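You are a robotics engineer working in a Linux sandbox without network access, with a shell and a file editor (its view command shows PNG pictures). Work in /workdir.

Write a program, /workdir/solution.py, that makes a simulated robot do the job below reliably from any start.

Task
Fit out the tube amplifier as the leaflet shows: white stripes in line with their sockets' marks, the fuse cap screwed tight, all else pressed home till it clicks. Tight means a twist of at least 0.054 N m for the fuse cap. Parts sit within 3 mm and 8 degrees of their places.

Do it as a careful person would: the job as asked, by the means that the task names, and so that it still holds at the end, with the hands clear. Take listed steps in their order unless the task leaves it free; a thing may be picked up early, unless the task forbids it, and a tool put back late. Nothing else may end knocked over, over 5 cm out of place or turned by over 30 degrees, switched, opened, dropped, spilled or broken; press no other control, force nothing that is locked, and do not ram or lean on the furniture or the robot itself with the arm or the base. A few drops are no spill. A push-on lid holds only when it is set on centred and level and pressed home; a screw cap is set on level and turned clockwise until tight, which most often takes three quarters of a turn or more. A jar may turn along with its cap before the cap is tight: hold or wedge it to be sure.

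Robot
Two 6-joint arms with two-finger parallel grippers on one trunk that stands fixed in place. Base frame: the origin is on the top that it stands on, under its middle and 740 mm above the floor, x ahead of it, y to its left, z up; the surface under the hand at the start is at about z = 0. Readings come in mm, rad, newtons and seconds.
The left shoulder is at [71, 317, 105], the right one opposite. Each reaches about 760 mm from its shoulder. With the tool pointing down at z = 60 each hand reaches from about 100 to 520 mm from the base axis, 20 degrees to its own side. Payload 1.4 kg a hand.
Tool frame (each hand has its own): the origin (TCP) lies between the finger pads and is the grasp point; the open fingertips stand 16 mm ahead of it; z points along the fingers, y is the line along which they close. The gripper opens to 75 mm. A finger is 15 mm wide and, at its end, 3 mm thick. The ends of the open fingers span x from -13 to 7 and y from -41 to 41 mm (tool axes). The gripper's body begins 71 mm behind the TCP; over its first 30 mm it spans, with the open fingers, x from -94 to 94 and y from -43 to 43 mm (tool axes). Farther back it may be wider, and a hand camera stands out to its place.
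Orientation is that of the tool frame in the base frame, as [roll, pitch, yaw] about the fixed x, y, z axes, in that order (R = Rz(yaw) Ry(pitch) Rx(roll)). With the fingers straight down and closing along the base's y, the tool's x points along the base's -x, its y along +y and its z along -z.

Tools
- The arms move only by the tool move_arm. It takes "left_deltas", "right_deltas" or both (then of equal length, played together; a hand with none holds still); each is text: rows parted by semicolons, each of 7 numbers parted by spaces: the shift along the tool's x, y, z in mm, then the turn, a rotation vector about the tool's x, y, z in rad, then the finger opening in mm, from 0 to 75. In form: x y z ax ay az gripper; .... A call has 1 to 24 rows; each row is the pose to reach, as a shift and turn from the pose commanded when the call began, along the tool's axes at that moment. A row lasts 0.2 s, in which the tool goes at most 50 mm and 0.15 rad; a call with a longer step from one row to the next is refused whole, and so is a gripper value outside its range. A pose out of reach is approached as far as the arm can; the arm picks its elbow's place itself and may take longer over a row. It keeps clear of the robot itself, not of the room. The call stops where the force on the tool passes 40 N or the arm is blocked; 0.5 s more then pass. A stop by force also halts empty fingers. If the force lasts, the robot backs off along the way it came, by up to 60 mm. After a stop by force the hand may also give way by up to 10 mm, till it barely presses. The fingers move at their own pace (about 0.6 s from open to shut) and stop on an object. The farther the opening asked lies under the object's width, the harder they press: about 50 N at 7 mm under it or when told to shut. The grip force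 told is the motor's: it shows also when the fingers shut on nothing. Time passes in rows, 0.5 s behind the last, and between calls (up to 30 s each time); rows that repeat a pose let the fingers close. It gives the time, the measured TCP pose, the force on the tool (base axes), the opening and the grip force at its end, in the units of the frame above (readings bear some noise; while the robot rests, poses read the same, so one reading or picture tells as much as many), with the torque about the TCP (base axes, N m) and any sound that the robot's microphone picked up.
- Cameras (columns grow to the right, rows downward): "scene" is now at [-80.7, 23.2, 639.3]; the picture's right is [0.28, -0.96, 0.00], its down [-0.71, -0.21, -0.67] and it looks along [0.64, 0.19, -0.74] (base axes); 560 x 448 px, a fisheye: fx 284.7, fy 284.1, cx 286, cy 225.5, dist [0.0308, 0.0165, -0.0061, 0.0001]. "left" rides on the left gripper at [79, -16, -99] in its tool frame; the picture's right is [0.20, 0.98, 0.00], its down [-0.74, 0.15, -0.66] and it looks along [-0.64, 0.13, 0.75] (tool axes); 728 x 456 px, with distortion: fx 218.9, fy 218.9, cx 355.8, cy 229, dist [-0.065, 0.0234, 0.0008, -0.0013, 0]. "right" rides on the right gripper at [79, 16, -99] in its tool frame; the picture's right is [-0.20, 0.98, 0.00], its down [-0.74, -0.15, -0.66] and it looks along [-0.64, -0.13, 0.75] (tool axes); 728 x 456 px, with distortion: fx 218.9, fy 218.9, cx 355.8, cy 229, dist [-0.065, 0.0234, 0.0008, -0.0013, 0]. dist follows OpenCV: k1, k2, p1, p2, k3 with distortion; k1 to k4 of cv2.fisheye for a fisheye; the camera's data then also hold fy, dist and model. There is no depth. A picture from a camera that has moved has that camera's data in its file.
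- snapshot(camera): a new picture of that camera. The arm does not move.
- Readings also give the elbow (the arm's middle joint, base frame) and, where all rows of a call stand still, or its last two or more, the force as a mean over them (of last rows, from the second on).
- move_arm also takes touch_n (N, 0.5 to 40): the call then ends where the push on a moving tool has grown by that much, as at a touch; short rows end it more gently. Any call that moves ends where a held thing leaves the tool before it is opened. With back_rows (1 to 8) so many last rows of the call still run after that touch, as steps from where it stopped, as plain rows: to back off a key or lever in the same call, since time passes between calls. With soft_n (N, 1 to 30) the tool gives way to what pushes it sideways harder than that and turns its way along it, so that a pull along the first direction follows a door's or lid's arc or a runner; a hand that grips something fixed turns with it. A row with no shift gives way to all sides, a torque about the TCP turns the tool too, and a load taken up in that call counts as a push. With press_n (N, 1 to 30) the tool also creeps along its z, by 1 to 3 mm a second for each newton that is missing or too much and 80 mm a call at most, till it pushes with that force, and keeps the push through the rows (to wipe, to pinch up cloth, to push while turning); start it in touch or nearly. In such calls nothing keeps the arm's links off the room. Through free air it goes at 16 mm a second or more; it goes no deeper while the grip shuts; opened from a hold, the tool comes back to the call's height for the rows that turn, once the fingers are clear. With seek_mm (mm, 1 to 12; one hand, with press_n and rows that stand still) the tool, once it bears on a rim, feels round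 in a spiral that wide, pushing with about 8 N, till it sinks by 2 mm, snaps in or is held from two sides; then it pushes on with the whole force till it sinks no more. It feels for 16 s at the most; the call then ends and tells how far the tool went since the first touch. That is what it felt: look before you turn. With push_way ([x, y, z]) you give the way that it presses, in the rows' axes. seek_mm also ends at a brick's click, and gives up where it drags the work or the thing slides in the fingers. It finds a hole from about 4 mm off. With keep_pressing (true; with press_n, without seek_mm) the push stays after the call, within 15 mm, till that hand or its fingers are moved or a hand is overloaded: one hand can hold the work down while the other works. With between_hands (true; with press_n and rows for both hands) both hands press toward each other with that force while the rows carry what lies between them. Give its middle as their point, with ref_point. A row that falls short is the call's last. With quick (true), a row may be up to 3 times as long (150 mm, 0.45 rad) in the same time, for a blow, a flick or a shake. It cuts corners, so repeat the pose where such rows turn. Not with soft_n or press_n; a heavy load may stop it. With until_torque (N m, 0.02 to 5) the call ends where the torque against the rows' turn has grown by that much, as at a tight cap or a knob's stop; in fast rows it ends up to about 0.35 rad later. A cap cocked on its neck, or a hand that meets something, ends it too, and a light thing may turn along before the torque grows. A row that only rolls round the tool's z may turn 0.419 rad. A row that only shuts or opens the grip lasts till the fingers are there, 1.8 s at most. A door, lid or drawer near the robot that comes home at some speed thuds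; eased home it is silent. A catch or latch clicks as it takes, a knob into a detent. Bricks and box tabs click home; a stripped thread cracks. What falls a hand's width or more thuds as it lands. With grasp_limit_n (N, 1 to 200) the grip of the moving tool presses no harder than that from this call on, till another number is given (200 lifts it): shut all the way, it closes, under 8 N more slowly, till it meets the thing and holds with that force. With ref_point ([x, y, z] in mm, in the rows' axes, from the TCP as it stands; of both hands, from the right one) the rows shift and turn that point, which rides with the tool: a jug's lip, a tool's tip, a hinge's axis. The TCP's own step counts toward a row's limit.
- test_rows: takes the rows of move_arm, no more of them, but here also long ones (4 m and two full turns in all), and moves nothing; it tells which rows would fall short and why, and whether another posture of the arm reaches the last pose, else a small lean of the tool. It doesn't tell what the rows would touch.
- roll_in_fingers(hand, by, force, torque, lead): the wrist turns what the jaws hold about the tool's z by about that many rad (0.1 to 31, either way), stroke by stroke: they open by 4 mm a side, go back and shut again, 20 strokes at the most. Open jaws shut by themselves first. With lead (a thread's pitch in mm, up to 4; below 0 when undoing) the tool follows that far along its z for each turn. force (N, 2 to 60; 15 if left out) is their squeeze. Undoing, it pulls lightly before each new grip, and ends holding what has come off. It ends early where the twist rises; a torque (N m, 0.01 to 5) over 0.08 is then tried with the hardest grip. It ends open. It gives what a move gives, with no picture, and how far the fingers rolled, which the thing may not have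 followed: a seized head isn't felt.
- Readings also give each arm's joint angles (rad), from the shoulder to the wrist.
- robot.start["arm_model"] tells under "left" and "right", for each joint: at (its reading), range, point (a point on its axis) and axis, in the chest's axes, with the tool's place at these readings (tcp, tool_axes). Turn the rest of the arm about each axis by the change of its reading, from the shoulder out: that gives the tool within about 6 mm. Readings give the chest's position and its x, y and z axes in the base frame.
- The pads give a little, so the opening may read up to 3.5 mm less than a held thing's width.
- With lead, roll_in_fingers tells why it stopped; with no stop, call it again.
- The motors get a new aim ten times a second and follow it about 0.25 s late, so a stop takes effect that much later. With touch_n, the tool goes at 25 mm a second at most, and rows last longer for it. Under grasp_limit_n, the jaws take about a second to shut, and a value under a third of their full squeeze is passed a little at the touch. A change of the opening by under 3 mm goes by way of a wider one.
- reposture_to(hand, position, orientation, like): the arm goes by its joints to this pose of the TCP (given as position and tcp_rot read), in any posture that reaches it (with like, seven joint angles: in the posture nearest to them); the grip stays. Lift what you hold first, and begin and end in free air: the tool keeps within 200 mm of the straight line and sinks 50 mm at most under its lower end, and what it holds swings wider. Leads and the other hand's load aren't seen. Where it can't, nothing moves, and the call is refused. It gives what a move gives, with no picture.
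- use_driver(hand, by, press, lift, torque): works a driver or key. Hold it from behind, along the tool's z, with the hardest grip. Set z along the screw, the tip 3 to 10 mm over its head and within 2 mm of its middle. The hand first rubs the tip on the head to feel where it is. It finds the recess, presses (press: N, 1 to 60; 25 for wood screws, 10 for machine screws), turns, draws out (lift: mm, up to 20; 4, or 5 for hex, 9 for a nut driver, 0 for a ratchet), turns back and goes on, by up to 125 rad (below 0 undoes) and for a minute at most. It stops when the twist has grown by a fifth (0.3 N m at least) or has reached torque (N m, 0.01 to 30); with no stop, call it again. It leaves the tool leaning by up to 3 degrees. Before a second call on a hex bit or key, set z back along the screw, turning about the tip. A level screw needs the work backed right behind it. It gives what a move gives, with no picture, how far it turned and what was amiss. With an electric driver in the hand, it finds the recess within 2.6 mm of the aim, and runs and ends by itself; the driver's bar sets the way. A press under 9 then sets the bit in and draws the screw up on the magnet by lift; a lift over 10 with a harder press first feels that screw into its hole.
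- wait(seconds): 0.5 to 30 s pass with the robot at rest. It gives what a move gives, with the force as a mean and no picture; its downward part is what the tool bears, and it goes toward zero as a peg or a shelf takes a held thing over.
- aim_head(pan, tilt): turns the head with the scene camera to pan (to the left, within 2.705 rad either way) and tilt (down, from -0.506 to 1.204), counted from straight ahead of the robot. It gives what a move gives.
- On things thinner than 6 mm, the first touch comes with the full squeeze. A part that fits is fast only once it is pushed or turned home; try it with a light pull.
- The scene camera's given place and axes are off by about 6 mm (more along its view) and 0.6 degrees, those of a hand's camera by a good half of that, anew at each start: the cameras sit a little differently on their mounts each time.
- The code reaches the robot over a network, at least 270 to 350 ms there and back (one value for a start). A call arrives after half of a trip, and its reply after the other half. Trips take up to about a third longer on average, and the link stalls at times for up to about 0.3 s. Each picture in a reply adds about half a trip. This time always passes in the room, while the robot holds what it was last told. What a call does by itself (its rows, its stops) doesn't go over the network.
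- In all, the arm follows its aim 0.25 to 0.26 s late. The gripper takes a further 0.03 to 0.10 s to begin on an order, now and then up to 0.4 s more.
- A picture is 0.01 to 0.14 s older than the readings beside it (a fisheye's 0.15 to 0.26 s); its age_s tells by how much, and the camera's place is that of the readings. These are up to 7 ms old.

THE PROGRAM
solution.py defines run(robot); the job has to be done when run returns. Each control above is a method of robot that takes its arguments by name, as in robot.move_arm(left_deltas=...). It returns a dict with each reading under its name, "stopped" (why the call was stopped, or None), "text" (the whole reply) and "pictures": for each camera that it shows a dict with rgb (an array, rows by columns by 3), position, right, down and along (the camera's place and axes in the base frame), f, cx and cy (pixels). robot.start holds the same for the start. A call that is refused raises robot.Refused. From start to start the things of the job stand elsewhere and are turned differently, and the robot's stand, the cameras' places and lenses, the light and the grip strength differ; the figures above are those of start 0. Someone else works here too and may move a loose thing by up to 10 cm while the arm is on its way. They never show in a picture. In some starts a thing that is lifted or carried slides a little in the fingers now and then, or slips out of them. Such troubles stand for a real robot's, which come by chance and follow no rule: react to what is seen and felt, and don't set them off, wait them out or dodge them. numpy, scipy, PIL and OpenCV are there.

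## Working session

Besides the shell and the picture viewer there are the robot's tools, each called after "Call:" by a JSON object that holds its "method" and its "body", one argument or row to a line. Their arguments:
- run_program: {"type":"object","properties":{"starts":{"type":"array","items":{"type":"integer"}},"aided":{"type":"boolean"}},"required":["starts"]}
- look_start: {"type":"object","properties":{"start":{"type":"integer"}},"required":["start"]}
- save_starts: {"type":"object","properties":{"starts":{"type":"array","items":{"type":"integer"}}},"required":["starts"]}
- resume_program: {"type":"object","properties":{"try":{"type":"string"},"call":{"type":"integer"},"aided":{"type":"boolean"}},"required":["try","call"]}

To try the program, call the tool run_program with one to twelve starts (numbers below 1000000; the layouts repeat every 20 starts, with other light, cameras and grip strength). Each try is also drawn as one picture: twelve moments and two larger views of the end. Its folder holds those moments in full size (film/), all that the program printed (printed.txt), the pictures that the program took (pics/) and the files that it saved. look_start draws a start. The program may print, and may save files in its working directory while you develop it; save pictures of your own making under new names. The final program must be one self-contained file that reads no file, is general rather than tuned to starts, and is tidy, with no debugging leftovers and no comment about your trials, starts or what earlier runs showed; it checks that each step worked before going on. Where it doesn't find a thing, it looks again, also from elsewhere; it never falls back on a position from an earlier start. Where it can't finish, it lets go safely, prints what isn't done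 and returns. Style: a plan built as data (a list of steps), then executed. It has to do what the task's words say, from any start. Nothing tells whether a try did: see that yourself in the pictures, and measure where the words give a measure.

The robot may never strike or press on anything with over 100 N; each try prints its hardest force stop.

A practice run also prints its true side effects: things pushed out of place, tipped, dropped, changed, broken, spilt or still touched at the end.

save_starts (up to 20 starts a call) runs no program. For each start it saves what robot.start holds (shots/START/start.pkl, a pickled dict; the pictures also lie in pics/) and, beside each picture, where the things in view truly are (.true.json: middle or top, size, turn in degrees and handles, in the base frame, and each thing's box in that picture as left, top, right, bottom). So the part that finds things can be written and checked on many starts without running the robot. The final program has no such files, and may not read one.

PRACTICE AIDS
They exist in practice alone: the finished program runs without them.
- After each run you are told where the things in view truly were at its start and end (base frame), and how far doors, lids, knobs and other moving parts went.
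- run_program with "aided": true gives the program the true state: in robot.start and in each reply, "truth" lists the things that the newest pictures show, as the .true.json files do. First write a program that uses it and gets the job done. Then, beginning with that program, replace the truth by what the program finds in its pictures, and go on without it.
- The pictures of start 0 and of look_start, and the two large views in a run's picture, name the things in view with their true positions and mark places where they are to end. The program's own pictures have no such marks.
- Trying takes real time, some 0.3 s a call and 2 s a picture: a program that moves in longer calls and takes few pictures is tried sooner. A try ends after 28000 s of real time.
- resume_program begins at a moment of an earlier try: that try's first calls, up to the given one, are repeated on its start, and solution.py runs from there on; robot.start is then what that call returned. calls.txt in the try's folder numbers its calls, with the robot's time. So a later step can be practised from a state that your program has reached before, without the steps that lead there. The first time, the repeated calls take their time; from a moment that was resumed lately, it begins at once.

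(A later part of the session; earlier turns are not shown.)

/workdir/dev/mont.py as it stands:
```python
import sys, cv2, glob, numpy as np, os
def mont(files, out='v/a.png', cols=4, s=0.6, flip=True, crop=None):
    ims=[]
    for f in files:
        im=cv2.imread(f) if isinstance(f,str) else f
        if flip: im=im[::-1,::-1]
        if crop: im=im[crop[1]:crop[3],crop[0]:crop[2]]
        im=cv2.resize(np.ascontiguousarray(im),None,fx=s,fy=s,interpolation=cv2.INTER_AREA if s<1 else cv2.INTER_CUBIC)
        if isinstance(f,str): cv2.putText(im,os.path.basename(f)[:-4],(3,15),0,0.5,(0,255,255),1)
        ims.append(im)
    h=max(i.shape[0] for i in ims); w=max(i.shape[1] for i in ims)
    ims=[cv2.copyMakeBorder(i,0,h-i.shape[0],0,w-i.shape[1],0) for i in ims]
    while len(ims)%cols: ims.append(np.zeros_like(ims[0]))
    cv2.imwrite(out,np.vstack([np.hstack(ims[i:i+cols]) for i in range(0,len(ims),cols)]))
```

```bash
cd /workdir && cat src/a_geometry.py src/b_vision.py
```

```text
import cv2
import numpy as np
from scipy.spatial.transform import Rotation

cv2.setNumThreads(1)
UP = np.array([0., 0., 1.])


# ---------------------------------------------------------------- poses (4 x 4, mm)

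def turn(vector):
    return cv2.Rodrigues(np.asarray(vector, float))[0]


def turn_vector(matrix):
    return Rotation.from_matrix(matrix[:3, :3]).as_rotvec()


def pose(place=(0, 0, 0), axes=None):
    result = np.eye(4)
    result[:3, 3] = place
    if axes is not None:
        result[:3, :3] = axes
    return result


def flat_pose(x, y, z=0., yaw=0.):
    return pose((x, y, z), turn((0, 0, yaw)))


def inverse(T):
    return pose(-T[:3, :3].T @ T[:3, 3], T[:3, :3].T)


def apply(T, points):
    return np.asarray(points, float) @ T[:3, :3].T + T[:3, 3]


def nudge(step):
    """The pose for a small step: a shift (mm) and a turn (rad)."""
    return pose(step[:3], turn(step[3:]))


def step_of(T):
    return np.r_[T[:3, 3], turn_vector(T)]


def yaw_of(T):
    return np.arctan2(T[1, 0] - T[0, 1], T[0, 0] + T[1, 1])


def tilt_of(T):
    return np.arccos(np.clip(T[2, 2], -1, 1))


def wrap(angle):
    return (angle + np.pi) % (2 * np.pi) - np.pi


def unit(v):
    return v / (np.linalg.norm(v, axis=-1, keepdims=True) + 1e-12)


def spread(mm, degrees):
    """Standard deviations of a step, from numbers or triples."""
    return np.r_[np.broadcast_to(mm, 3), np.radians(np.broadcast_to(degrees, 3))]


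# ---------------------------------------------------------------- solids

class Round:
    """A body of revolution about an upright axis.

    profile: (radius, height) from bottom to top; rings: circles that show as edges;
    ridges: circles that show as thin bright lines; clear: it hides nothing (glass).
    """

    def __init__(self, profile, rings=(), ridges=(), at=(0, 0), clear=False, sides=True):
        self.profile = np.array(profile, float)
        self.circles = [(r, z, 0) for r, z in rings] + [(r, z, 1) for r, z in ridges]
        self.at = np.array([at[0], at[1], 0.])
        self.clear, self.sides = clear, sides

    def edges(self, eye, gap):
        """Points, tangents and kinds of the edges seen from eye."""
        eye = eye - self.at
        out = []
        for r, z, kind in self.circles:
            a = np.linspace(0, 2 * np.pi, max(10, int(6.3 * round(r) / gap)), endpoint=False)
            c, s = np.cos(a), np.sin(a)
            out.append(np.c_[r * c, r * s, z + 0 * a, -s, c, 0 * a, kind + 0 * a])
        far, towards = np.hypot(eye[0], eye[1]) + 1e-9, np.arctan2(eye[1], eye[0])
        for (r0, z0), (r1, z1) in zip(self.profile, self.profile[1:] if self.sides else []):
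            count = int(round(np.hypot(r1 - r0, z1 - z0)) / gap)
            if z1 - z0 < .5 or count == 0:
                continue
            slope = (r1 - r0) / (z1 - z0)
            cosine = (r0 + slope * (eye[2] - z0)) / far
            if abs(cosine) > .97:
                continue
            t = (np.arange(count) + .5) / count
            for side in (-1, 1):
                a = towards + side * np.arccos(cosine)
                r, c, s = r0 + t * (r1 - r0), np.cos(a), np.sin(a)
                way = np.tile(unit(np.array([slope * c, slope * s, 1])), (count, 1))
                out.append(np.c_[r * c, r * s, z0 + t * (z1 - z0), way, 0 * t])
        out = np.vstack(out) if out else np.zeros((0, 7))
        out[:, :3] += self.at
        return out

    def hides(self, eye, points, margin):
        """Which points lie behind this solid, made larger by margin."""
        eye, d = eye - self.at, eye - points
        p = points - self.at
        hidden = np.zeros(len(p), bool)
        dz = np.where(np.abs(d[:, 2]) < 1e-6, 1e-6, d[:, 2])
        for (r0, z0), (r1, z1) in zip(self.profile, self.profile[1:]):
            if z1 - z0 < .5:
                continue
            k = (r1 - r0) / (z1 - z0)
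            ta, tb = (z0 - margin - p[:, 2]) / dz, (z1 + margin - p[:, 2]) / dz
            lo, hi = np.maximum(np.minimum(ta, tb), 0), np.minimum(np.maximum(ta, tb), 1)
            r = r0 + margin + k * (p[:, 2] - z0)
            a = d[:, 0] ** 2 + d[:, 1] ** 2 - (k * dz) ** 2
            b = p[:, 0] * d[:, 0] + p[:, 1] * d[:, 1] - r * k * dz
            c = p[:, 0] ** 2 + p[:, 1] ** 2 - r ** 2
            for t in (lo, hi, np.clip(-b / np.where(a > 1e-9, a, 1e-9), lo, hi)):
                hidden |= (lo < hi) & (a * t * t + 2 * b * t + c < 0)
        return hidden

    def distance(self, points):
        """How far points lie outside the cylinder that holds this solid."""
        p = points - self.at
        side = np.hypot(p[..., 0], p[..., 1]) - self.profile[:, 0].max()
        ends = np.maximum(self.profile[0, 1] - p[..., 2], p[..., 2] - self.profile[-1, 1])
        return np.hypot(np.maximum(side, 0), np.maximum(ends, 0)) + np.minimum(np.maximum(side, ends), 0)


class Block:
    """An upright box; shows names the edges to use: t(op), b(ottom), u(pright)."""

    clear = False

    def __init__(self, xs, ys, zs, shows='tu'):
        self.lo, self.hi = np.array([xs, ys, zs], float).T
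        self.shows = shows

    def edges(self, eye, gap):
        out, ends = [np.zeros((0, 7))], (self.lo, self.hi)
        for axis in range(3):
            i, j = [k for k in range(3) if k != axis]
            count = int(round(self.hi[axis] - self.lo[axis]) / (1.5 * gap))
            for a in (0, 1):
                for b in (0, 1):
                    if count and ('u' if axis == 2 else 'bt'[b]) in self.shows:
                        rows = np.zeros((count, 7))
                        t = (np.arange(count) + .5) / count
                        rows[:, axis] = self.lo[axis] + t * (self.hi[axis] - self.lo[axis])
                        rows[:, i], rows[:, j], rows[:, 3 + axis] = ends[a][i], ends[b][j], 1
                        out.append(rows)
        return np.vstack(out)

    def hides(self, eye, points, margin):
        d = eye - points
        d = np.where(np.abs(d) < 1e-6, 1e-6, d)
        ta, tb = (self.lo - margin - points) / d, (self.hi + margin - points) / d
        return np.maximum(np.minimum(ta, tb).max(1), 0) < np.minimum(np.maximum(ta, tb).min(1), 1)

    def distance(self, points):
        d = np.maximum(self.lo - points, points - self.hi)
        return np.linalg.norm(np.maximum(d, 0), axis=-1) + np.minimum(d.max(-1), 0)


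def seen_edges(shown, blockers, eye, gap=2.):
    """The edges of the shown (pose, solids) pairs that neither they nor the blockers hide.

    Returns rows of point, tangent, kind and the index of the pair.
    """
    rows = []
    for index, (T, solids) in enumerate(shown):
        local_eye = apply(inverse(T), eye)
        e = np.vstack([s.edges(local_eye, gap) for s in solids])
        rows.append(np.c_[apply(T, e[:, :3]), e[:, 3:6] @ T[:3, :3].T, e[:, 6], np.full(len(e), index)])
    rows = np.vstack(rows)
    for pairs, margin in ((shown, -.25), (blockers, 1.5)):
        for T, solids in pairs:
            back = inverse(T)
            local_eye, points = apply(back, eye), apply(back, rows[:, :3])
            hidden = np.zeros(len(rows), bool)
            for s in solids:
                if margin > 0 or not s.clear:
                    hidden |= s.hides(local_eye, points, margin)
            rows = rows[~hidden]
    return rows


# ---------------------------------------------------------------- pictures

class Picture:
    """A picture with its lens; all points are in the camera's frame."""

    WAYS = 8

    def __init__(self, data):
        self.rgb = data['rgb']
        self.height, self.width = self.rgb.shape[:2]
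        self.focal = np.array([data['f'], data.get('fy', data['f'])])
        self.centre = np.array([data['cx'], data['cy']])
        self.dist = np.array(data['dist'], float)
        self.fisheye = data['model'] == 'fisheye'
        u, _, vt = np.linalg.svd(np.array([data['right'], data['down'], data['along']]).T)
        self.told = pose(data['position'], u @ vt)
        self.smooth = cv2.GaussianBlur(self.rgb.astype(np.float32), (0, 0), .7)
        self.covered = np.zeros((self.height, self.width), np.uint8)
        self.edge_distances = None

    def project(self, points):
        xy = points[..., :2] / np.maximum(points[..., 2:], 1.)
        k, r2 = self.dist, np.minimum((xy ** 2).sum(-1, keepdims=True), 400 if self.fisheye else 6)
        if self.fisheye:
            r = np.sqrt(r2) + 1e-9
            t = np.arctan(r)
            bent = xy * t * (1 + k[0] * t ** 2 + k[1] * t ** 4 + k[2] * t ** 6 + k[3] * t ** 8) / r
        else:
            skew = k[[3, 2]]
            bent = xy * (1 + k[0] * r2 + k[1] * r2 ** 2 + k[4] * r2 ** 3 + 2 * xy @ skew[:, None]) + r2 * skew
        return bent * self.focal + self.centre

    def rays(self, pixels):
        matrix = np.array([[self.focal[0], 0, self.centre[0]], [0, self.focal[1], self.centre[1]], [0, 0, 1]])
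        pixels = np.asarray(pixels, float).reshape(-1, 1, 2)
        if self.fisheye:
            xy = cv2.fisheye.undistortPoints(pixels, matrix, self.dist)
        else:
            xy = cv2.undistortPointsIter(pixels, matrix, self.dist, None, None, (3, 40, 1e-9))
        return unit(np.c_[xy.reshape(-1, 2), np.ones(len(xy))])

    def cover(self, points, margin):
        """Marks the hull of these points as hidden."""
        t = np.linspace(0, 1, 5)[:, None, None, None]
        between = (points[:, None] * t + points[None] * (1 - t)).reshape(-1, 3)
        hull = cv2.convexHull(self.project(between).round().astype(np.int32))
        cv2.fillConvexPoly(self.covered, hull, 1)
        cv2.polylines(self.covered, [hull], True, 1, 2 * margin + 1)

    def open_at(self, pixels, border=5):
        u, v = np.rint(pixels).astype(int).T
        inside = (u >= border) & (u < self.width - border) & (v >= border) & (v < self.height - border)
        return inside & (self.covered[v.clip(0, self.height - 1), u.clip(0, self.width - 1)] == 0)

    def colours(self, pixels):
        pixels = np.asarray(pixels, np.float32)
        grid = pixels.reshape(-1, pixels.shape[-2], 2)
        found = cv2.remap(self.smooth, grid[..., 0], grid[..., 1], cv2.INTER_CUBIC, borderMode=cv2.BORDER_REPLICATE)
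        return found.reshape(pixels.shape[:-1] + (3,))

    def nearness(self, sigma):
        """For each edge direction, a map that is high near such an edge and about nought in clutter."""
        if self.edge_distances is None:
            gx, gy = (cv2.Sobel(self.smooth, cv2.CV_32F, a, 1 - a) for a in (1, 0))
            best = np.argmax(gx ** 2 + gy ** 2, axis=2)[..., None]
            gx, gy = (np.take_along_axis(g, best, 2)[..., 0] for g in (gx, gy))
            edge = cv2.Canny(gx.astype(np.int16), gy.astype(np.int16), 18, 36, L2gradient=True) > 0
            way = np.arctan2(gy, gx) * self.WAYS / np.pi
            self.edge_distances = []
            for k in range(self.WAYS):
                alike = np.abs((way - k + self.WAYS / 2) % self.WAYS - self.WAYS / 2) < .9
                self.edge_distances.append(cv2.distanceTransform(np.uint8(~(edge & alike)), cv2.DIST_L2, 3))
        maps = []
        for distance in self.edge_distances:
            near = np.exp(-.5 * (distance / sigma) ** 2)
            near -= .7 * cv2.blur(near, (int(8 * sigma) + 13,) * 2)
            near[self.covered > 0] = .1
            near[[0, -1]], near[:, [0, -1]] = .1, .1
            maps.append(near)
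        return np.array(maps)

    def peaks(self, pixels, normals, kinds, reach):
        """Offsets and strengths of the three best edges (or bright lines) across each point."""
        s = np.arange(-reach - 1.5, reach + 1.6, .5)
        along = normals[:, ::-1] * (1, -1)
        line = pixels[:, None] + s[None, :, None] * normals[:, None]
        colour = sum(self.colours(line + t * along[:, None]) for t in (-1, 0, 1)) / 3
        slope = np.linalg.norm(colour[:, 3:-1] - colour[:, 1:-3], axis=2)
        ridge = np.maximum((2 * colour[:, 2:-2] - colour[:, 4:] - colour[:, :-4]).sum(2), 0)
        value = np.where(kinds[:, None] > 0, ridge, slope)
        left, mid, right = value[:, :-2], value[:, 1:-1], value[:, 2:]
        offsets = s[3:-3] + .25 * (left - right) / np.minimum(left - 2 * mid + right, -1e-6)
        strength = np.where((mid >= left) & (mid > right), mid, 0)
        order = np.argsort(-strength, axis=1)[:, :3]
        strength = np.take_along_axis(strength, order, 1)
        return np.where(strength > 0, np.take_along_axis(offsets, order, 1), 99.), strength


class Outline:
    """Edges of a model in a picture; the model's pose in the camera is view."""

    def __init__(self, picture, view, rows, masked=True):
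        self.picture, self.view = picture, view
        points = apply(view, rows[:, :3])
        keep = points[:, 2] > 25
        if masked:
            keep &= picture.open_at(picture.project(points))
        self.rows = rows[keep]
        self.place(view)

    def place(self, view):
        """Works out pixels, normals, and how the pixels move with a step of the model."""
        self.view, project, p = view, self.picture.project, self.rows[:, :3]
        self.pixels = project(apply(view, p))
        slopes = np.stack([project(apply(view, p + .1 * e)) - self.pixels for e in np.eye(3)], 2) / .1
        self.normals = unit(np.einsum('nij,nj->ni', slopes, self.rows[:, 3:6]))[:, ::-1] * (1, -1)
        self.moves = np.concatenate([slopes, np.cross(p[:, None], slopes)], 2)

    def scores(self, steps, maps, most=400):
        """How well the edges lie on the picture's after each of these steps."""
        pick = np.unique(np.linspace(0, len(self.rows) - 1, min(most, len(self.rows))).astype(int))
        ways = np.rint(np.arctan2(self.normals[pick, 1], self.normals[pick, 0]) * len(maps) / np.pi)
        at = self.pixels[pick].ravel() + steps @ self.moves[pick].reshape(-1, 6).T
        u = np.rint(at[:, 0::2]).astype(int).clip(0, maps.shape[2] - 1)
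        v = np.rint(at[:, 1::2]).astype(int).clip(0, maps.shape[1] - 1)
        return maps[ways.astype(int) % len(maps), v, u].mean(1)

    def match(self, reach):
        """Finds the picture's edges near the model's; returns them as offsets along the normals."""
        offsets, strength = self.picture.peaks(self.pixels, self.normals, self.rows[:, 6], reach)
        trust = strength ** 2 / (strength ** 2 + 7. ** 2) * (strength / (strength[:, :1] + 1e-6))
        return offsets, trust


def weigh(offsets, trust, sigma):
    """Chooses each point's likeliest edge: its offset and its weight."""
    weight = trust * np.exp(-.5 * (offsets / sigma) ** 2)
    best = np.argmax(weight, axis=1)[:, None]
    return np.take_along_axis(offsets, best, 1)[:, 0], np.take_along_axis(weight, best, 1)[:, 0]


def search(picture, view, edges_at, root, sigmas=(6., 3.5, 2.), count=2500):
    """Looks for the best pose among view @ nudge(root @ z), z standard normal."""
    rng = np.random.default_rng(0)
    outline = Outline(picture, view, edges_at(view))
    if len(outline.rows) < 12:
        return view
    z = rng.standard_normal((2 * count, root.shape[1]))
    z[0] = 0
    moves = (outline.moves @ root).reshape(-1, root.shape[1])
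    shape = np.linalg.inv(np.linalg.cholesky(2 * moves.T @ moves / len(moves) + 4 * np.eye(root.shape[1])))
    for sigma in sigmas:
        maps = picture.nearness(sigma)
        for jitter in (1.2, .6, .3):
            value = outline.scores(z @ root.T, maps) - .002 * (z ** 2).sum(1)
            best = z[np.argsort(-value)[:count // 40]]
            z = np.repeat(best, 20, axis=0)
            z = np.vstack([best, z + jitter * sigma * rng.standard_normal(z.shape) @ shape])
    return view @ nudge(root @ best[0])


class Fit:
    """A model's pose in the camera, refined from start, with prior view @ nudge(root @ z) for z standard normal."""

    NOISE = 1.

    def __init__(self, picture, view, edges_at, root, start=None, sigmas=(2.5, 1.5, 1., .7), masked=True):
        self.view = view if start is None else start
        self.support, self.count, self.root = 0., 0, root
        z = np.linalg.lstsq(root, step_of(inverse(view) @ self.view), rcond=None)[0]
        outline = None
        for stage, sigma in enumerate(sigmas):
            if outline is None or stage == len(sigmas) - 2:
                outline = Outline(picture, self.view, edges_at(self.view), masked)
            if len(outline.rows) < 6:
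                return
            outline.place(self.view)
            offsets, trust = outline.match(2 * sigma + 1.5)
            slopes = np.einsum('ni,nij->nj', outline.normals, outline.moves) @ root / self.NOISE
            change = np.zeros(len(z))
            for _ in range(5):
                moved = slopes @ change * self.NOISE
                offset, weight = weigh(offsets - moved[:, None], trust, sigma)
                normal = slopes.T @ (slopes * weight[:, None]) + np.eye(len(z))
                change = np.linalg.solve(normal, slopes.T @ (weight * (offset + moved)) / self.NOISE - z)
            z = z + change
            self.view = self.view @ nudge(root @ change)
        self.root = root @ np.linalg.cholesky(np.linalg.inv(normal))
        self.outline, self.weight, self.offset = outline, weight, offset
        self.support, self.count, self.surprise = weight.mean(), len(weight), np.linalg.norm(z)


def carried(T, root):
    """Re-expresses steps taken in frame T as steps of the frame that T is given in."""
    R, p = T[:3, :3], T[:3, 3]
    turns = R @ root[3:]
    return np.vstack([R @ root[:3] + np.cross(p, turns.T).T, turns])
```

```bash
cd /workdir && cat src/c_kit.py src/d_arm.py
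```

```text
# ---------------------------------------------------------------- the kit (x to the back, y to the left)

def cap_of(radius, base, rise, pieces=4):
    """The profile of a rounded top."""
    return [(radius * np.cos(a), base + rise * np.sin(a)) for a in np.linspace(0, np.pi / 2, pieces + 1)[1:]]


DECK = 46.
BOARD = 8.
FUSE_HOLDER, PILOT = (-60, 110.2), (-60.2, 45)
SHAFTS = [(-60, -20), (-60, -80)]
SMALL_SOCKETS = [(-9, 115.2), (-9, 63.1), (-9, 11)]
OCTAL_SOCKETS = [(54, 30), (54, -30), (-3, -45), (-11, -108)]

CHASSIS = [
    Block((-83.7, 83.7), (-138.8, 138.8), (0, DECK), 't'),
    Block((41.3, 67.3), (73.7, 133.3), (DECK, 107.6), 'tub'), Block((31, 77), (79, 128), (DECK, 103), ''),
    Block((41.2, 67.1), (-133, -79.4), (DECK, 94.8), 'tub'), Block((31, 77), (-128, -85), (DECK, 90), ''),
    Round([(7.8, DECK), (7.8, 65.9)], [(7.8, DECK), (7.8, 65.9), (4.65, 65.9)], at=FUSE_HOLDER),
    Round([(8.75, DECK), (8.75, 55.6)], [(8.75, DECK), (8.75, 55.6), (5.6, 55.6)], at=PILOT),
    *[Round([(2.85, 49), (2.85, 61.3)], [(2.85, 61.3)], at=at) for at in SHAFTS],
    *[Round([(12.5, DECK), (12.5, 59.6)], [(12.5, DECK)], [(11.8, 59.6)], at=at) for at in SMALL_SOCKETS],
    *[Round([(16.3, DECK), (16.3, 57.1)], [(16.3, DECK), (16.3, 57.1), (5.8, 57.1)], at=at) for at in OCTAL_SOCKETS]]
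LEFT_TRAY = [
    Block((-49.6, 249.5), (-119.5, 119.5), (0, BOARD), 't'), Block((-48.1, -33.9), (-42.7, 42.7), (7.9, 8.1), 't'),
    Block((54.8, 85.2), (-85.2, 85.2), (BOARD, 16), 't'), Block((-13.1, 13.1), (-43.1, -16.9), (BOARD, 15.8), 't'),
    Block((-11.6, 11.6), (78.4, 101.6), (BOARD, 19.8), 't')]
RIGHT_TRAY = [
    Block((-64.6, 234.5), (-119.5, 119.5), (0, BOARD), 't'), Block((-63.1, -48.9), (-42.7, 42.7), (7.9, 8.1), 't'),
    Block((66.5, 103.2), (-103, 103), (BOARD, 21.8), 't')]


class Kind:
    """A kind of part; its frame has the origin at its foot and, if it has one, the white stripe towards -x."""

    def __init__(self, solids, width, grip_at, **more):
        self.solids, self.width, self.grip_at = solids, width, grip_at
        self.height = max(s.profile[-1, 1] for s in solids)
        self.__dict__.update(more)


def octal_base(top):
    return [Round([(4, 0), (4, 12)], sides=False), Round([(15.6, 12), (15.6, top)], [(15.6, 12), (15.6, top)])]


FUSE = Kind([Round([(3.15, 0), (3.15, 32)], [(3.15, 0), (3.15, 32)])], 6.3, 28)
BULB = Kind([Round([(4.6, 0), (4.6, 13)], [(4.6, 0), (4.6, 13)]),
             Round([(5.5, 15), (5.5, 22.5)] + cap_of(5.5, 22.5, 5.5, 2), clear=True)], 11, 21)
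DOME = Kind([Round([(11.7, 0), (11.7, 8.2)], [(11.7, 0)]),
             Round([(11.1, 8.2), (11.1, 28)] + cap_of(11.1, 28, 10), [(11.1, 8.2)])], 22.2, 20)
CAP = Kind([Round([(11.05, 0), (11.05, 16), (11.3, 16), (11.3, 22)], [(11.05, 0), (11.3, 22)])], 22.5, 14)
KNOB = Kind([Round([(12.9, 0), (12.9, 12), (13.4, 12), (13.4, 18), (9.7, 20.3)],
                   [(12.9, 0), (13.4, 18), (7.7, 20.3)])], 26.5, 13)
SMALL_TUBE = Kind([Round([(6, 0), (6, 7)], sides=False),
                   Round([(10.3, 7), (10.3, 42)] + cap_of(10.3, 42, 10) + [(1, 55)])], 20.8, 30)
SHIELD = Kind([Round([(14.6, 0), (14.6, 60.2)], [(14.6, 0), (14.6, 60.2), (4.6, 60.2)])], 29.2, 42)
RECTIFIER = Kind(octal_base(33.8) + [Round([(15, 35), (15, 76)] + cap_of(15, 76, 11), sides=False)], 30, 60)
CAPACITOR = Kind(octal_base(32.5) + [Round([(17.3, 32.5), (17.3, 85.3)], [(17.3, 32.5), (17.3, 85.3)])], 34.6, 62)
OUTPUT_TUBE = Kind(octal_base(34) + [Round([(15, 35), (19.5, 60), (19.5, 75), (14, 90), (12, 102), (3, 108)],
                                           sides=False)], 39, 66)


class Station:
    """The chassis or a tray, standing level on the table."""

    def __init__(self, name, solids):
        self.name, self.solids, self.pose = name, solids, np.eye(4)


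class Part:
    """A loose part: its pose is given in its station's frame, its seat in the chassis's."""

    def __init__(self, name, kind, station, place, seat, yaw=0.):
        self.name, self.kind, self.station = name, kind, station
        self.pose, self.seat = flat_pose(*place, np.radians(yaw)), flat_pose(*seat)

    def in_base(self):
        return self.station.pose @ self.pose


class Bench:
    """What stands on the table, as far as it is known."""

    def __init__(self):
        self.chassis = Station('chassis', CHASSIS)
        self.left_tray, self.right_tray = Station('left tray', LEFT_TRAY), Station('right tray', RIGHT_TRAY)
        self.stations = [self.chassis, self.left_tray, self.right_tray]
        left, right = self.left_tray, self.right_tray
        parts = [
            Part('bulb', BULB, left, (0, -30, BOARD), (*PILOT, 46)),
            Part('fuse', FUSE, left, (0, 90, BOARD), (*FUSE_HOLDER, 46)),
            Part('dome', DOME, left, (0, -90, BOARD), (*PILOT, 46)),
            Part('fuse cap', CAP, left, (0, 30, BOARD), (*FUSE_HOLDER, 62)),
            Part('knob 1', KNOB, right, (0, 40, BOARD), (*SHAFTS[0], 50)),
            Part('knob 2', KNOB, right, (0, -40, BOARD), (*SHAFTS[1], 50)),
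            Part('rectifier', RECTIFIER, right, (85, 85, 10), (*OCTAL_SOCKETS[0], 45), 35),
            Part('capacitor', CAPACITOR, right, (85, 25, 10), (*OCTAL_SOCKETS[1], 45), -50),
            Part('output tube 1', OUTPUT_TUBE, right, (85, -30, 10), (*OCTAL_SOCKETS[2], 45), -25),
            Part('output tube 2', OUTPUT_TUBE, right, (85, -85, 10), (*OCTAL_SOCKETS[3], 45), 60)]
        for k, (y, socket) in enumerate(zip((-70, 0, 70), SMALL_SOCKETS[::-1])):
            parts.append(Part(f'small tube {k + 1}', SMALL_TUBE, left, (70, y, 10), (*socket, 47)))
            parts.append(Part(f'shield {k + 1}', SHIELD, left, (140, y, BOARD), (*socket, 46)))
        self.parts = {part.name: part for part in parts}

    def parts_at(self, station, but=()):
        return [(p.pose, p.kind.solids) for p in self.parts.values() if p.station is station and p not in but]

    def obstacles(self, but=()):
        found = [(s.pose, s.solids) for s in self.stations]
        return found + [(p.in_base(), p.kind.solids) for p in self.parts.values() if p.station and p not in but]


# ---------------------------------------------------------------- the gripper (tool frame)

# One finger's corners and the edges that its own camera sees; y counts from its inner face.
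FINGER = np.array([(6.5, 0, 17), (-7, 0, 16), (6.5, 2.5, 17), (-7, 2.5, 16), (6.6, 7.5, -12), (-30, 7.5, -12),
                   (7, 1, -52), (7, 25, -52), (-64, 25, -52), (7, 25, -70), (7, 1, -70), (-80, 2, -70), (-80, 25, -70)])
FINGER_EDGES = [((6.54, 2.82, 14.4), (6.61, 7.23, -10.35)), ((6.62, 8.13, -13.35), (6.79, 21.35, -45.34)),
                ((-8.23, -.08, 12.24), (-39.95, 1.5, -23.57)), ((3.5, .16, 16.09), (-5.44, -.12, 14.34))]
PALM = np.array([(x, y, z) for x in (8, -94) for y in (-48, 48) for z in (-66, -100)], float)


def fingers(opening):
    return [(FINGER + (0, opening / 2, 0)) * (1, side, 1) for side in (1, -1)]


def finger_edges(opening):
    rows = []
    for side in (1, -1):
        for ends in FINGER_EDGES:
            a, b = (np.array(ends) + (0, opening / 2, 0)) * (1, side, 1)
            t = np.linspace(0, 1, int(np.linalg.norm(b - a) / 1.2))[:, None]
            rows.append(np.c_[a + t * (b - a), 0 * t + unit(b - a), 0 * t, 0 * t])
    return np.vstack(rows)


def hand_balls(opening, camera):
    """Balls (centre, radius) that fill the fingers, the palm, the wrist and the camera."""
    finger = []
    for z in np.arange(14, -66, -6.):
        back, thick = np.interp(-z, (-16, 70), (-7, -80)), np.interp(-z, (-17, 12, 52), (2.5, 7.5, 25))
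        r = max(thick / 2, 2.)
        count = max(2, int((6.5 - back) / (2 * r + 3)) + 1)
        finger += [(x, opening / 2 + r, z, r) for x in np.linspace(6.5 - r, back + r, count)]
    body = [(x, y, -84, 18) for x in (-9, -32, -55, -78) for y in (-32, -11, 11, 32)]
    wrist = [(-44, 0, -125, 36), (-44, 0, -165, 40), (-90, 0, -165, 36)]
    stalk = [(*(camera * (1 - t) + t * np.array([-20, 0, -120])), 9) for t in np.linspace(.2, .9, 5)]
    finger = np.array(finger)
    return np.vstack([finger, finger * (1, -1, 1, 1), body, wrist, stalk, (*camera, 21)])


def part_balls(kind):
    """Balls that fill a part."""
    r = max(s.profile[:, 0].max() for s in kind.solids)
    return np.array([(0, 0, z, r) for z in np.linspace(.6 * r, kind.height - .6 * r, int(kind.height / r) + 1)])


def clearance(tools, balls, obstacles):
    """For each tool pose, the least gap between the balls and the table or an obstacle."""
    centres = balls[:, :3] @ tools[:, :3, :3].transpose(0, 2, 1) + tools[:, None, :3, 3]
    gaps = centres[..., 2] - balls[:, 3]
    radii = np.broadcast_to(balls[:, 3], gaps.shape)
    low = gaps < 200
    points, radii, least = centres[low], radii[low], gaps[low]
    for T, solids in obstacles:
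        local = apply(inverse(T), points)
        near = np.flatnonzero(np.hypot(local[:, 0], local[:, 1]) < (320 if len(solids) > 2 and
                                                                   isinstance(solids[0], Block) else 110))
        for s in solids:
            least[near] = np.minimum(least[near], s.distance(local[near]) - radii[near])
    gaps[low] = least
    return gaps.min(1)


# ---------------------------------------------------------------- the arms

JOINTS = [0, 1, 3, 4, 5, 6]


def leaning(place, heading, lean):
    """A tool pose: the fingers point down and, by lean, towards heading; they close level."""
    return pose(place, turn((0, 0, heading)) @ turn((0, -lean, 0)) @ np.diag([-1., 1., -1.]))


def between(a, b, count):
    """count poses from a (left out) to b, on a straight line."""
    way = turn_vector(a[:3, :3].T @ b[:3, :3])
    return [pose(a[:3, 3] + t * (b[:3, 3] - a[:3, 3]), a[:3, :3] @ turn(t * way))
            for t in np.arange(1, count + 1) / count]


class Kinematics:
    """An arm's geometry; joint angles and poses come in stacks."""

    def __init__(self, model, chest):
        self.at, self.limits = np.array(model['at'])[JOINTS], np.array(model['range'])[JOINTS]
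        self.points, self.axes = np.array(model['point'])[JOINTS] + chest, unit(np.array(model['axis'])[JOINTS])
        u, _, vt = np.linalg.svd(np.array(model['tool_axes']).T)
        self.tool = pose(np.array(model['tcp']) + chest, u @ vt)
        self.base = self.points[0]

    def forward(self, q):
        """Tool poses and Jacobians (base frame)."""
        q = np.atleast_2d(q)
        T = np.tile(np.eye(4), (len(q), 1, 1))
        axes, points = [], []
        for axis, point, angle in zip(self.axes, self.points, (q - self.at).T):
            axes.append(T[:, :3, :3] @ axis)
            points.append(T[:, :3, :3] @ point + T[:, :3, 3])
            link = np.tile(np.eye(4), (len(q), 1, 1))
            link[:, :3, :3] = Rotation.from_rotvec(angle[:, None] * axis).as_matrix()
            link[:, :3, 3] = point - link[:, :3, :3] @ point
            T = T @ link
        T = T @ self.tool
        axes, points = np.stack(axes, 1), np.stack(points, 1)
        return T, np.concatenate([np.cross(axes, T[:, None, :3, 3] - points), axes], 2).transpose(0, 2, 1)

    def bearing(self, place):
        return np.arctan2(place[..., 1] - self.base[1], place[..., 0] - self.base[0])

    def solve(self, tools, near=None):
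        """Joint angles for these poses, and whether they reach them."""
        tools = np.array(tools).reshape(-1, 4, 4)
        q = np.tile([0, .3, 1.5, .9, 1.57, 0] if near is None else near, (len(tools), 1))
        if near is None:
            q[:, 0] = self.bearing(tools[:, :3, 3]) * self.axes[0, 2]
        for _ in range(25):
            T, J = self.forward(q)
            twist = Rotation.from_matrix(tools[:, :3, :3] @ T[:, :3, :3].transpose(0, 2, 1)).as_rotvec()
            miss = np.c_[tools[:, :3, 3] - T[:, :3, 3], 200 * twist]
            if np.abs(miss).max() < .005:
                break
            J[:, 3:] *= 200
            Jt = J.transpose(0, 2, 1)
            step = np.linalg.solve(Jt @ J + 30 * np.eye(6), Jt @ miss[..., None])[..., 0]
            q = q + step / np.maximum(1, np.abs(step).max(1, keepdims=True) / .5)
        return q, np.abs(miss).max(1) < .5

    def room(self, q):
        """How far the joints stay from their ends, and the elbow from being straight."""
        return (np.minimum(q - self.limits[:, 0], self.limits[:, 1] - q) - (0, 0, .25, 0, 0, 0)).min(1)


class Trouble(Exception):
    """A step did not work."""


class Arm:
    """One arm. Its true pose is that of the joints' readings plus their offsets, with a local correction."""

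    def __init__(self, robot, name):
        self.robot, self.name = robot, name
        self.kin = Kinematics(robot.start['arm_model'][name], np.array(robot.start['chest position']))
        self.offsets, self.local = np.zeros(6), np.eye(4)
        self.held, self.hold, self.sounds = None, None, []
        self.note(robot.start)
        self.aim, self.opening = self.joints.copy(), 75.
        self.mount = inverse(self.read) @ Picture(robot.start['pictures'][name]).told

    def note(self, reply):
        self.reply = reply
        axes = Rotation.from_euler('xyz', reply[self.name + '_tcp_rot']).as_matrix()
        self.read = pose(reply[self.name + '_position'], axes)
        self.joints = self.kin.solve(self.read, np.array(reply[self.name + '_joint angles'])[JOINTS])[0][0]
        self.width = reply[self.name + '_grip_width']
        self.force = np.array(reply.get(self.name + '_mean force', reply[self.name + '_ft_force']))
        self.sounds += [line for line in reply.get('text', '').splitlines() if line.startswith('heard')]

    def modelled(self):
        """The tool's pose by the joint offsets alone."""
        return self.kin.forward(self.joints + self.offsets)[0][0]

    @property
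    def tool(self):
        return self.modelled() @ self.local

    def joints_for(self, tools):
        """The joint readings at which the tool truly has these poses, and the room left to the joints' ends."""
        q, reached = self.kin.solve(np.array(tools).reshape(-1, 4, 4) @ inverse(self.local))
        return q - self.offsets, np.where(reached, self.kin.room(q - self.offsets), -1.)

    def play(self, aims, openings=None, **options):
        """Sends the joints through these aims, a row each; tells whether they went through them all."""
        openings = np.broadcast_to(self.opening if openings is None else openings, len(aims))
        for first in range(0, len(aims), 24):
            chunk = slice(first, first + 24)
            poses = self.kin.forward([self.aim, *aims[chunk]])[0]
            rows = [(*step_of(inverse(poses[0]) @ T), opening) for T, opening in zip(poses[1:], openings[chunk])]
            text = '; '.join('%.3f %.3f %.3f %.5f %.5f %.5f %.2f' % row for row in rows)
            self.note(self.robot.move_arm(**{self.name + '_deltas': text}, **options))
            self.aim, self.opening = np.array(aims[chunk][-1]), openings[chunk][-1]
            ended = self.reply['stopped'] or any('out of reach' in key for key in self.reply)
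            if ended or 'press_n' in options:
                self.aim = self.joints.copy()
            if ended:
                return False
        return True

    def line(self, goal, pace, start=None):
        """Joint angles along a straight line to a true pose, pace mm apart at most."""
        start = self.tool if start is None else start
        way = step_of(inverse(start) @ goal)
        count = int(max(np.linalg.norm(way[:3]) / pace, np.linalg.norm(way[3:]) / .1)) + 1
        q, room = self.joints_for(between(start, goal, count))
        if room.min() < 0:
            raise Trouble('out of the %s hand\'s reach' % self.name)
        return list(q)

    def shift(self, goal, pace=8., opening=None, rests=2, **options):
        """Goes straight to a true pose, allowing for the present lag behind the aim."""
        lag = self.aim - self.joints
        aims = [q + lag for q in self.line(goal, pace)]
        return self.play(aims + aims[-1:] * rests, opening, **options)

    def picture(self):
        picture = Picture(self.robot.snapshot(camera=self.name)['pictures'][self.name])
        for points in fingers(self.width) + [PALM]:
            picture.cover(apply(inverse(self.mount), points), 2)
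        return picture

    def calibrate_mount(self):
        """Finds where the camera sits on the gripper, from the open fingers' edges."""
        picture = self.picture()
        picture.covered[:] = 0
        view, root, edges = inverse(self.mount), np.diag(spread(4., .25)), finger_edges(self.width)
        fit = Fit(picture, view, lambda _: edges, root, search(picture, view, lambda _: edges, root, (4., 2.5, 1.5)))
        if fit.support > .6:
            self.mount = inverse(fit.view)
        return fit.support > .6

    def balls(self, opening=None):
        """Balls that fill the hand and what it holds."""
        balls = hand_balls(self.opening if opening is None else opening, self.mount[:3, 3])
        if self.held:
            load = part_balls(self.held.kind)
            balls = np.vstack([hand_balls(self.held.kind.width, self.mount[:3, 3]),
                               np.c_[apply(self.hold, load[:, :3]), load[:, 3]]])
        return balls
```

```bash
cd /workdir && cat src/e_cell.py dev/exp.py dev/debug.py dev/lib.py dev/mk.sh
```

```text
# ---------------------------------------------------------------- seeing and moving

class Cell:
    """The robot at its bench. Sightings refine the stations' poses and the arms' joint offsets."""

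    def __init__(self, robot):
        self.robot, self.bench = robot, Bench()
        self.left, self.right = Arm(robot, 'left'), Arm(robot, 'right')
        self.arms = [self.left, self.right]
        joints, station = np.radians([1., 1.5, 1.5, 2., 2., 3.]), [8., 8., np.radians(1.2)]
        self.doubt = np.diag(np.r_[joints, joints, station * 3] ** 2)

    def sighting_slopes(self, arm, station):
        """How the tool's pose in a station (as a step of the tool) depends on the offsets and that station's pose."""
        slopes, tool = np.zeros((6, 21)), arm.modelled()
        J, back = arm.kin.forward(arm.joints + arm.offsets)[1][0], tool[:3, :3].T
        i, j = 6 * self.arms.index(arm), 12 + 3 * self.bench.stations.index(station)
        slopes[:, i:i + 6] = np.vstack([back @ J[:3], back @ J[3:]])
        slopes[:, j:j + 3] = -carried(inverse(tool) @ station.pose, np.eye(6)[:, [0, 1, 5]])
        return slopes

    def learn(self, arm, station, tool_in_station):
        slopes = self.sighting_slopes(arm, station)
        miss = step_of(inverse(arm.modelled()) @ station.pose @ tool_in_station)
        gain = self.doubt @ slopes.T @ np.linalg.inv(slopes @ self.doubt @ slopes.T + np.diag(spread(2., .7) ** 2))
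        change = gain @ miss
        self.doubt = self.doubt - gain @ slopes @ self.doubt
        for k, each in enumerate(self.arms):
            each.offsets = each.offsets + change[6 * k:6 * k + 6]
        for each, (x, y, yaw) in zip(self.bench.stations, change[12:].reshape(3, 3)):
            each.pose = each.pose @ flat_pose(x, y, 0, yaw)

    def sight(self, arm, station, picture, but=(), fresh=False):
        """Finds the station in a hand's picture and corrects the tool's pose by it."""
        shown = [(np.eye(4), station.solids)] + self.bench.parts_at(station, but)
        tool = inverse(station.pose) @ arm.tool
        blockers = [(p.pose, p.kind.solids) for p in but if p.station is station]
        if arm.held:
            blockers.append((tool @ arm.hold, arm.held.kind.solids))
        slopes = self.sighting_slopes(arm, station)
        doubt = np.diag(spread(2., .8) ** 2) + (slopes @ self.doubt @ slopes.T if fresh else 0)
        root, view = carried(tool, np.linalg.cholesky(doubt)), inverse(tool @ arm.mount)

        def edges_at(view):
            return seen_edges(shown, blockers, inverse(view)[:3, 3])

        fit = Fit(picture, view, edges_at, root)
        if fresh or fit.support < .6:
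            found = Fit(picture, view, edges_at, 1.5 * root, search(picture, view, edges_at, 1.5 * root))
            fit = max(fit, found, key=lambda f: f.support)
        if fit.support > .45:
            tool = inverse(arm.mount @ fit.view)
            if fresh:
                self.learn(arm, station, tool)
            arm.local = inverse(arm.modelled()) @ station.pose @ tool
        return fit

    def route(self, arm, goal, opening, wanted=18.):
        """Joint angles along a way to goal that keeps the hand and its load clear of all that is known."""
        start, end = arm.joints, arm.joints_for(goal)[0][0]
        balls, obstacles = arm.balls(opening), self.bench.obstacles()

        def path_of(stops, count=24):
            stops = np.array(stops)
            tools = arm.kin.forward(stops)[0]
            lengths = np.linalg.norm(np.diff(tools[:, :3, 3], axis=0), axis=1) + 150 * np.abs(np.diff(stops, axis=0)).max(1)
            along = np.r_[0, np.cumsum(lengths + 1e-6)]
            count = max(count, int(along[-1] / 22))
            t = np.union1d(np.linspace(0, along[-1], count), along)
            return np.stack([np.interp(t, along, column) for column in stops.T], 1), t

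        def shortfall(stops):
            q, t = path_of(stops, 8)
            gaps = clearance(arm.kin.forward(q + arm.offsets)[0] @ arm.local, balls, obstacles)
            need = np.minimum(wanted, np.minimum(gaps[0] - 1 + .1 * t, gaps[-1] - 1 + .1 * (t[-1] - t)))
            return np.maximum(need - gaps, 0).max()

        def raised(tool, rise, back):
            place = tool[:3, 3] + rise * UP
            bearing = arm.kin.bearing(place)
            out = np.array([np.cos(bearing), np.sin(bearing), 0])
            tries = [pose(place - back * out, turn(lean * np.cross(out, UP)) @ tool[:3, :3])
                     for lean in np.radians(np.arange(0, 50, 4))]
            q, room = arm.joints_for(tries)
            return q[np.argmax(room > .06)] if (room > .06).any() else None

        best, here = (shortfall([start, end]), [start, end]), arm.tool
        top = max(here[2, 3], goal[2, 3])
        for rise, back in [(0, 0), (30, 0), (60, 0), (30, 50), (90, 0), (60, 70), (120, 0), (100, 110), (150, 50)]:
            if best[0] <= 0:
                break
            vias = [raised(T, top + rise - T[2, 3], back) for T in (here, goal)]
            if all(q is not None for q in vias):
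                best = min(best, (shortfall([start, *vias, end]), [start, *vias, end]), key=lambda b: b[0])
        if best[0] > wanted - 6:
            raise Trouble('no clear way for the %s hand' % arm.name)
        return best[1]

    def travel(self, arm, goal, opening=None):
        """Takes the hand through free air to a true pose."""
        arm.local = np.eye(4)
        if arm.joints_for(goal)[1][0] < .01:
            raise Trouble('out of the %s hand\'s reach' % arm.name)
        opening = arm.opening if opening is None else opening
        stops = self.route(arm, goal, max(opening, arm.opening))
        aims, last = [], arm.kin.forward(arm.aim)[0][0]
        for a, b in zip(stops, stops[1:]):
            angles = np.linspace(a, b, 80)
            for q, T in zip(angles, arm.kin.forward(angles)[0]):
                way = step_of(inverse(last) @ T)
                if np.linalg.norm(way[:3]) > 28 or np.linalg.norm(way[3:]) > .105:
                    aims.append(q)
                    last = T
            aims.append(b)
            last = T
        if not arm.play(aims + aims[-1:] * 2, opening):
            raise Trouble('the %s hand was stopped on its way: %s' % (arm.name, arm.reply['stopped']))


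PAD = np.array([-.5, 0, 8.])
def grip_pose(part_pose, kind, heading, lean):
    T = leaning((0, 0, 0), heading, lean)
    T[:3, 3] = apply(part_pose, (0, 0, kind.grip_at)) - T[:3, :3] @ PAD
    return T
def up(T, h): return pose((0, 0, h)) @ T
def scores(cell, arm, part, at, heads, lean, rise):
    b = arm.kin.bearing(at[:3, 3])
    G = np.array([grip_pose(at, part.kind, h, lean) for h in heads])
    room = np.minimum(arm.joints_for(G)[1], arm.joints_for([up(T, rise) for T in G])[1])
    gap = clearance(G, hand_balls(part.kind.width + 14, arm.mount[:3, 3]), cell.bench.obstacles([part]))
    return np.minimum(gap, 12) - 4 * np.abs(wrap(heads - b)) - 100 * (room < .05), gap, room
def plan(cell, arm, part, leans, keyed=False):
    seat = cell.bench.chassis.pose @ part.seat; out = []
    heads = np.radians(np.arange(-100, 141, 10)); d = wrap(yaw_of(seat) - yaw_of(part.in_base())) if keyed else 0
    for lean in np.radians(leans):
        a = scores(cell, arm, part, part.in_base(), heads, lean, 40); b = scores(cell, arm, part, seat, heads + d, lean, 40 + (45 if part.kind is SHIELD else 0))
        i, j = (np.argmax(a[0] + b[0]),) * 2 if keyed else (np.argmax(a[0]), np.argmax(b[0]))
        out.append((a[0][i] + b[0][j] - 6 * lean, lean, heads[i], heads[j] + d, a[1][i], a[2][i], b[1][j], b[2][j]))
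    o = max(out, key=lambda o: o[0]); print(part.name, 'score %.1f' % o[0], 'lean, headings', np.degrees(o[1:4]).round(), 'gap, room', np.array(o[4:]))
    return o[1:4]
def settle(arm, goal, tol=.4, tries=4, pace=8.):
    for k in range(tries):
        e = goal[:3, 3] - arm.tool[:3, 3]
        if k and np.hypot(*e[:2]) < tol and abs(e[2]) < 1: break
        arm.shift(goal, pace)
    print('   settle', k, goal[:3, 3] - arm.tool[:3, 3])
def look(cell, arm, station, tag, but=(), fresh=False):
    p = arm.picture(); before = arm.tool
    f = cell.sight(arm, station, p, but, fresh)
    p.shot.update(view=f.view, station=station.name, tag=tag, tool=arm.tool, stations=[s.pose for s in cell.bench.stations])
    print('   look', cell.robot.n, tag, 'support %.2f n %d' % (f.support, f.count), deg(step_of(inverse(before) @ arm.tool)))
    return p
def fit_hold(arm, pic, use=False):
    ed = lambda v: seen_edges([(np.eye(4), arm.held.kind.solids)], [], inverse(v)[:3, 3], 1.)
    at = inverse(arm.hold) @ pose(PAD)
    root = carried(at, np.diag(spread((1.5, .5, 1.), (1., 3., .01))))
    f = Fit(pic, inverse(arm.mount) @ arm.hold, ed, root)
    new = arm.mount @ f.view
    print('   hold support %.2f n %d' % (f.support, f.count), 'step', deg(step_of(inverse(arm.hold) @ new)))
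    pic.shot.update(hold_fit=new)
    if use and f.support > .4: arm.hold = new
def pick(cell, arm, part, heading, lean, force=20):
    st = part.station; kind = part.kind
    G = lambda: grip_pose(part.in_base(), kind, heading, lean)
    clear = kind.height - kind.grip_at + 9 + 15
    cell.travel(arm, up(G(), clear), min(75, kind.width + 18))
    look(cell, arm, st, part.name + ' hover', fresh=True)
    settle(arm, up(G(), clear - 5), .8, 2)
    arm.shift(up(G(), 6)); look(cell, arm, st, part.name + ' near')
    settle(arm, G(), .6, 3)
    arm.play([arm.aim] * 6, 0, grasp_limit_n=force); print('   width', arm.width, arm.reply[arm.name + '_grip_force'], arm.force)
    look(cell, arm, st, part.name + ' shut', but=[part])
    hold = inverse(arm.tool) @ part.in_base(); c = apply(hold, (0, 0, kind.grip_at)); print('   off centre', c - PAD)
    arm.hold = pose((0, -c[1], 0)) @ hold; arm.held = part; part.station = None
    arm.shift(up(arm.tool, 30), 6); print('   width', arm.width, arm.force)
    fit_hold(arm, look(cell, arm, st, part.name + ' lifted'))
def tool_for(arm, place, heading):
    way = yaw_of(leaning((0, 0, 0), heading, 0)[:3, :3] @ np.eye(3)) 
    y = arm.hold[1, :3]
    return flat_pose(*place, heading + np.pi / 2 - np.arctan2(y[1], y[0])) @ inverse(arm.hold)
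def foot(cell, arm, part):
    T = inverse(part.seat) @ inverse(cell.bench.chassis.pose) @ arm.tool @ arm.hold
    return np.r_[T[:3, 3], np.degrees(T[:2, 2]), np.degrees(yaw_of(T))]
def bring(cell, arm, part, heading, rim, off=(0, 0), yaw=None):
    C = cell.bench.chassis
    def S(h):
        place = apply(C.pose, (part.seat[0, 3] + off[0], part.seat[1, 3] + off[1], rim + h))
        return tool_for(arm, place, heading) if yaw is None else flat_pose(*place, yaw_of(C.pose) + yaw) @ inverse(arm.hold)
    cell.travel(arm, S(20))
    fit_hold(arm, look(cell, arm, C, part.name + ' over', fresh=True))
    settle(arm, S(7), .5, 2); look(cell, arm, C, part.name + ' near')
    settle(arm, S(3)); look(cell, arm, C, part.name + ' ready'); print('   foot', foot(cell, arm, part))
    return S
def sink(cell, arm, part, depths):
    """Plain rows straight down, logging the lag."""
    top, lag, last = arm.tool, arm.aim - arm.joints, 0; home = arm.aim.copy()
    for d in depths:
        n = len(arm.sounds)
        arm.play([q + lag for q in arm.line(up(top, -d), 3., up(top, -last))] + [arm.joints_for(up(top, -d))[0][0] + lag] * 2); last = d
        J = arm.kin.forward(arm.joints)[1][0]; tau = J.T @ np.r_[arm.force / 1000, arm.reply[arm.name + '_torque']]
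        print('   sink', d, 'foot', foot(cell, arm, part), 'F', arm.force, 'lag', np.round(1000 * (arm.aim - arm.joints)), 'tau', tau)
        if len(arm.sounds) > n or np.linalg.norm(arm.force) > 25 or arm.reply['stopped']: break
def release(cell, arm, part):
    C = cell.bench.chassis
    arm.play(list(np.linspace(arm.aim, arm.joints, 5)[1:])); print('   eased', foot(cell, arm, part), arm.force)
    z = foot(cell, arm, part)[2]
    arm.play([arm.aim] * 3, part.kind.width + 12)
    part.station, part.pose = C, part.seat @ pose((0, 0, z)); arm.held = None
    arm.shift(up(arm.tool, part.kind.height - part.kind.grip_at + 25), 10)
    p = look(cell, arm, C, part.name + ' left', but=[part])
    tr = p.shot['truth'] or []
    print('   truth', [(t['name'], t['centre'], t['foot_top_z'], t['yaw'], t['tilt']) for t in tr if np.hypot(*(np.array(t['centre'][:2]) - part.in_base()[:2, 3])) < 16], part.in_base()[:3, 3])
def begin(robot):
    robot = Spy(robot); cell = Cell(robot); true_stations(cell, robot.start['truth'])
    for arm, p in ((cell.left, (190, 340, 130)), (cell.right, (200, -100, 150))):
        cell.travel(arm, leaning(p, arm.kin.bearing(np.array(p)), .15), 75)
        print('mount', arm.calibrate_mount(), arm.mount[:3, 3])
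    cell.travel(cell.right, leaning((190, -250, 160), .3, .2))
    return cell
# ---- development only
import pickle, time
np.set_printoptions(precision=2, suppress=True, linewidth=220)
LOG = []
SHOTS = []
def deg(s): return np.r_[s[:3], np.degrees(s[3:])]
def save():
    pickle.dump((LOG, SHOTS), open('log.pkl', 'wb'))
class Spy:
    def __init__(s, robot): s.r = robot; s.start = robot.start; s.Refused = robot.Refused; s.n = 0; s.truth = {}
    def __getattr__(s, name):
        f = getattr(s.r, name)
        def call(**kw):
            t0 = time.time(); r = f(**kw); s.n += 1; r['wall'] = (t0, time.time(), time.process_time())
            LOG.append((s.n, name, kw, {k: v for k, v in r.items() if k != 'pictures'}))
            if r.get('pictures'): s.shot = r
            known = ('left_', 'right_', 'chest', 'head pan', 'time', 'left joints', 'right joints', 'taken')
            extra = [l for l in r['text'].split('\n') if not l.startswith(known)]
            if extra or r['stopped']: print('   [%d %s]' % (s.n, name), r['stopped'], '|', ' | '.join(extra))
            return r
        return call
def true_stations(cell, truth):
    T = {}
    for t in truth: T.setdefault(t['name'], []).append(t)
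    c = T['amplifier chassis'][0]; cell.bench.chassis.pose = flat_pose(*c['centre'][:2], 0, np.radians(c['yaw'] + 90))
    for name, y in (('pilot dome', 90), ('fuse cap', -30), ('pilot bulb', 30), ('glass fuse', -90)):
        if name in T:
            d = T[name][0]; cell.bench.left_tray.pose = flat_pose(*d['centre'][:2], 0, np.radians(d['yaw'] + 90)) @ flat_pose(0, y); break
    k = T['round control knob']; cell.bench.right_tray.pose = flat_pose(*np.mean([t['centre'][:2] for t in k], 0), 0, np.radians(k[0]['yaw'] + 90))
_picture = Arm.picture
def picture(self):
    p = _picture(self); r = self.robot.shot
    SHOTS.append(dict(n=self.robot.n, hand=self.name, data=r['pictures'][self.name], truth=r.get('truth'), mount=self.mount.copy(), width=self.width, read=self.read.copy(), tool=self.tool, joints=self.joints.copy(),
                      held=self.held and self.held.name, hold=self.hold))
    p.shot = SHOTS[-1]
    return p
Arm.picture = picture
import pickle, glob, json, sys, os, time
for f in sorted(glob.glob('/workdir/src/[a-y]_*.py')): exec(open(f).read())
exec(open('/workdir/dev/mont.py').read())
np.set_printoptions(precision=2,suppress=True,linewidth=200)
def deg(s): return np.r_[s[:3], np.degrees(s[3:])]
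def readpose(r,h): return pose(r[h+'_position'],Rotation.from_euler('xyz',r[h+'_tcp_rot']).as_matrix())
def start_of(n): return pickle.load(open(f'/workdir/shots/{n%20}/start.pkl','rb'))
def load(run, start=""):
    d=glob.glob(f'/workdir/runs/{run:03d}_*{start}')[0]
    return pickle.load(open(d+'/log.pkl','rb'))
def draw(pic, outlines, s=3, box=None, flip=True, gamma=.8, pad=10):
    im=np.clip((pic.rgb[...,::-1]/255.)**gamma*255,0,255).astype(np.uint8)
    if box is None:
        P=np.vstack([o[0] for o in outlines]); box=(max(0,int(P[:,0].min())-pad),max(0,int(P[:,1].min())-pad),min(pic.width,int(P[:,0].max())+pad),min(pic.height,int(P[:,1].max())+pad))
    im=cv2.resize(im[box[1]:box[3],box[0]:box[2]],None,fx=s,fy=s,interpolation=cv2.INTER_CUBIC)
    for P,w in outlines:
        w=np.ones(len(P)) if w is None else w
        for p,ww in zip(P,w):
            q=((p-box[:2]+.5)*s-.5)*16
            cv2.circle(im,(int(q[0]),int(q[1])),14,(0,255,0) if ww>.35 else (255,0,255),-1,cv2.LINE_AA,4)
    return np.ascontiguousarray(im[::-1,::-1]) if flip else im
#!/bin/bash
# dev/mk.sh experiment.py : builds solution.py for an experiment
cd /workdir; cat src/[a-y]_*.py dev/debug.py "$@" > solution.py; python3 -m py_compile solution.py
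```

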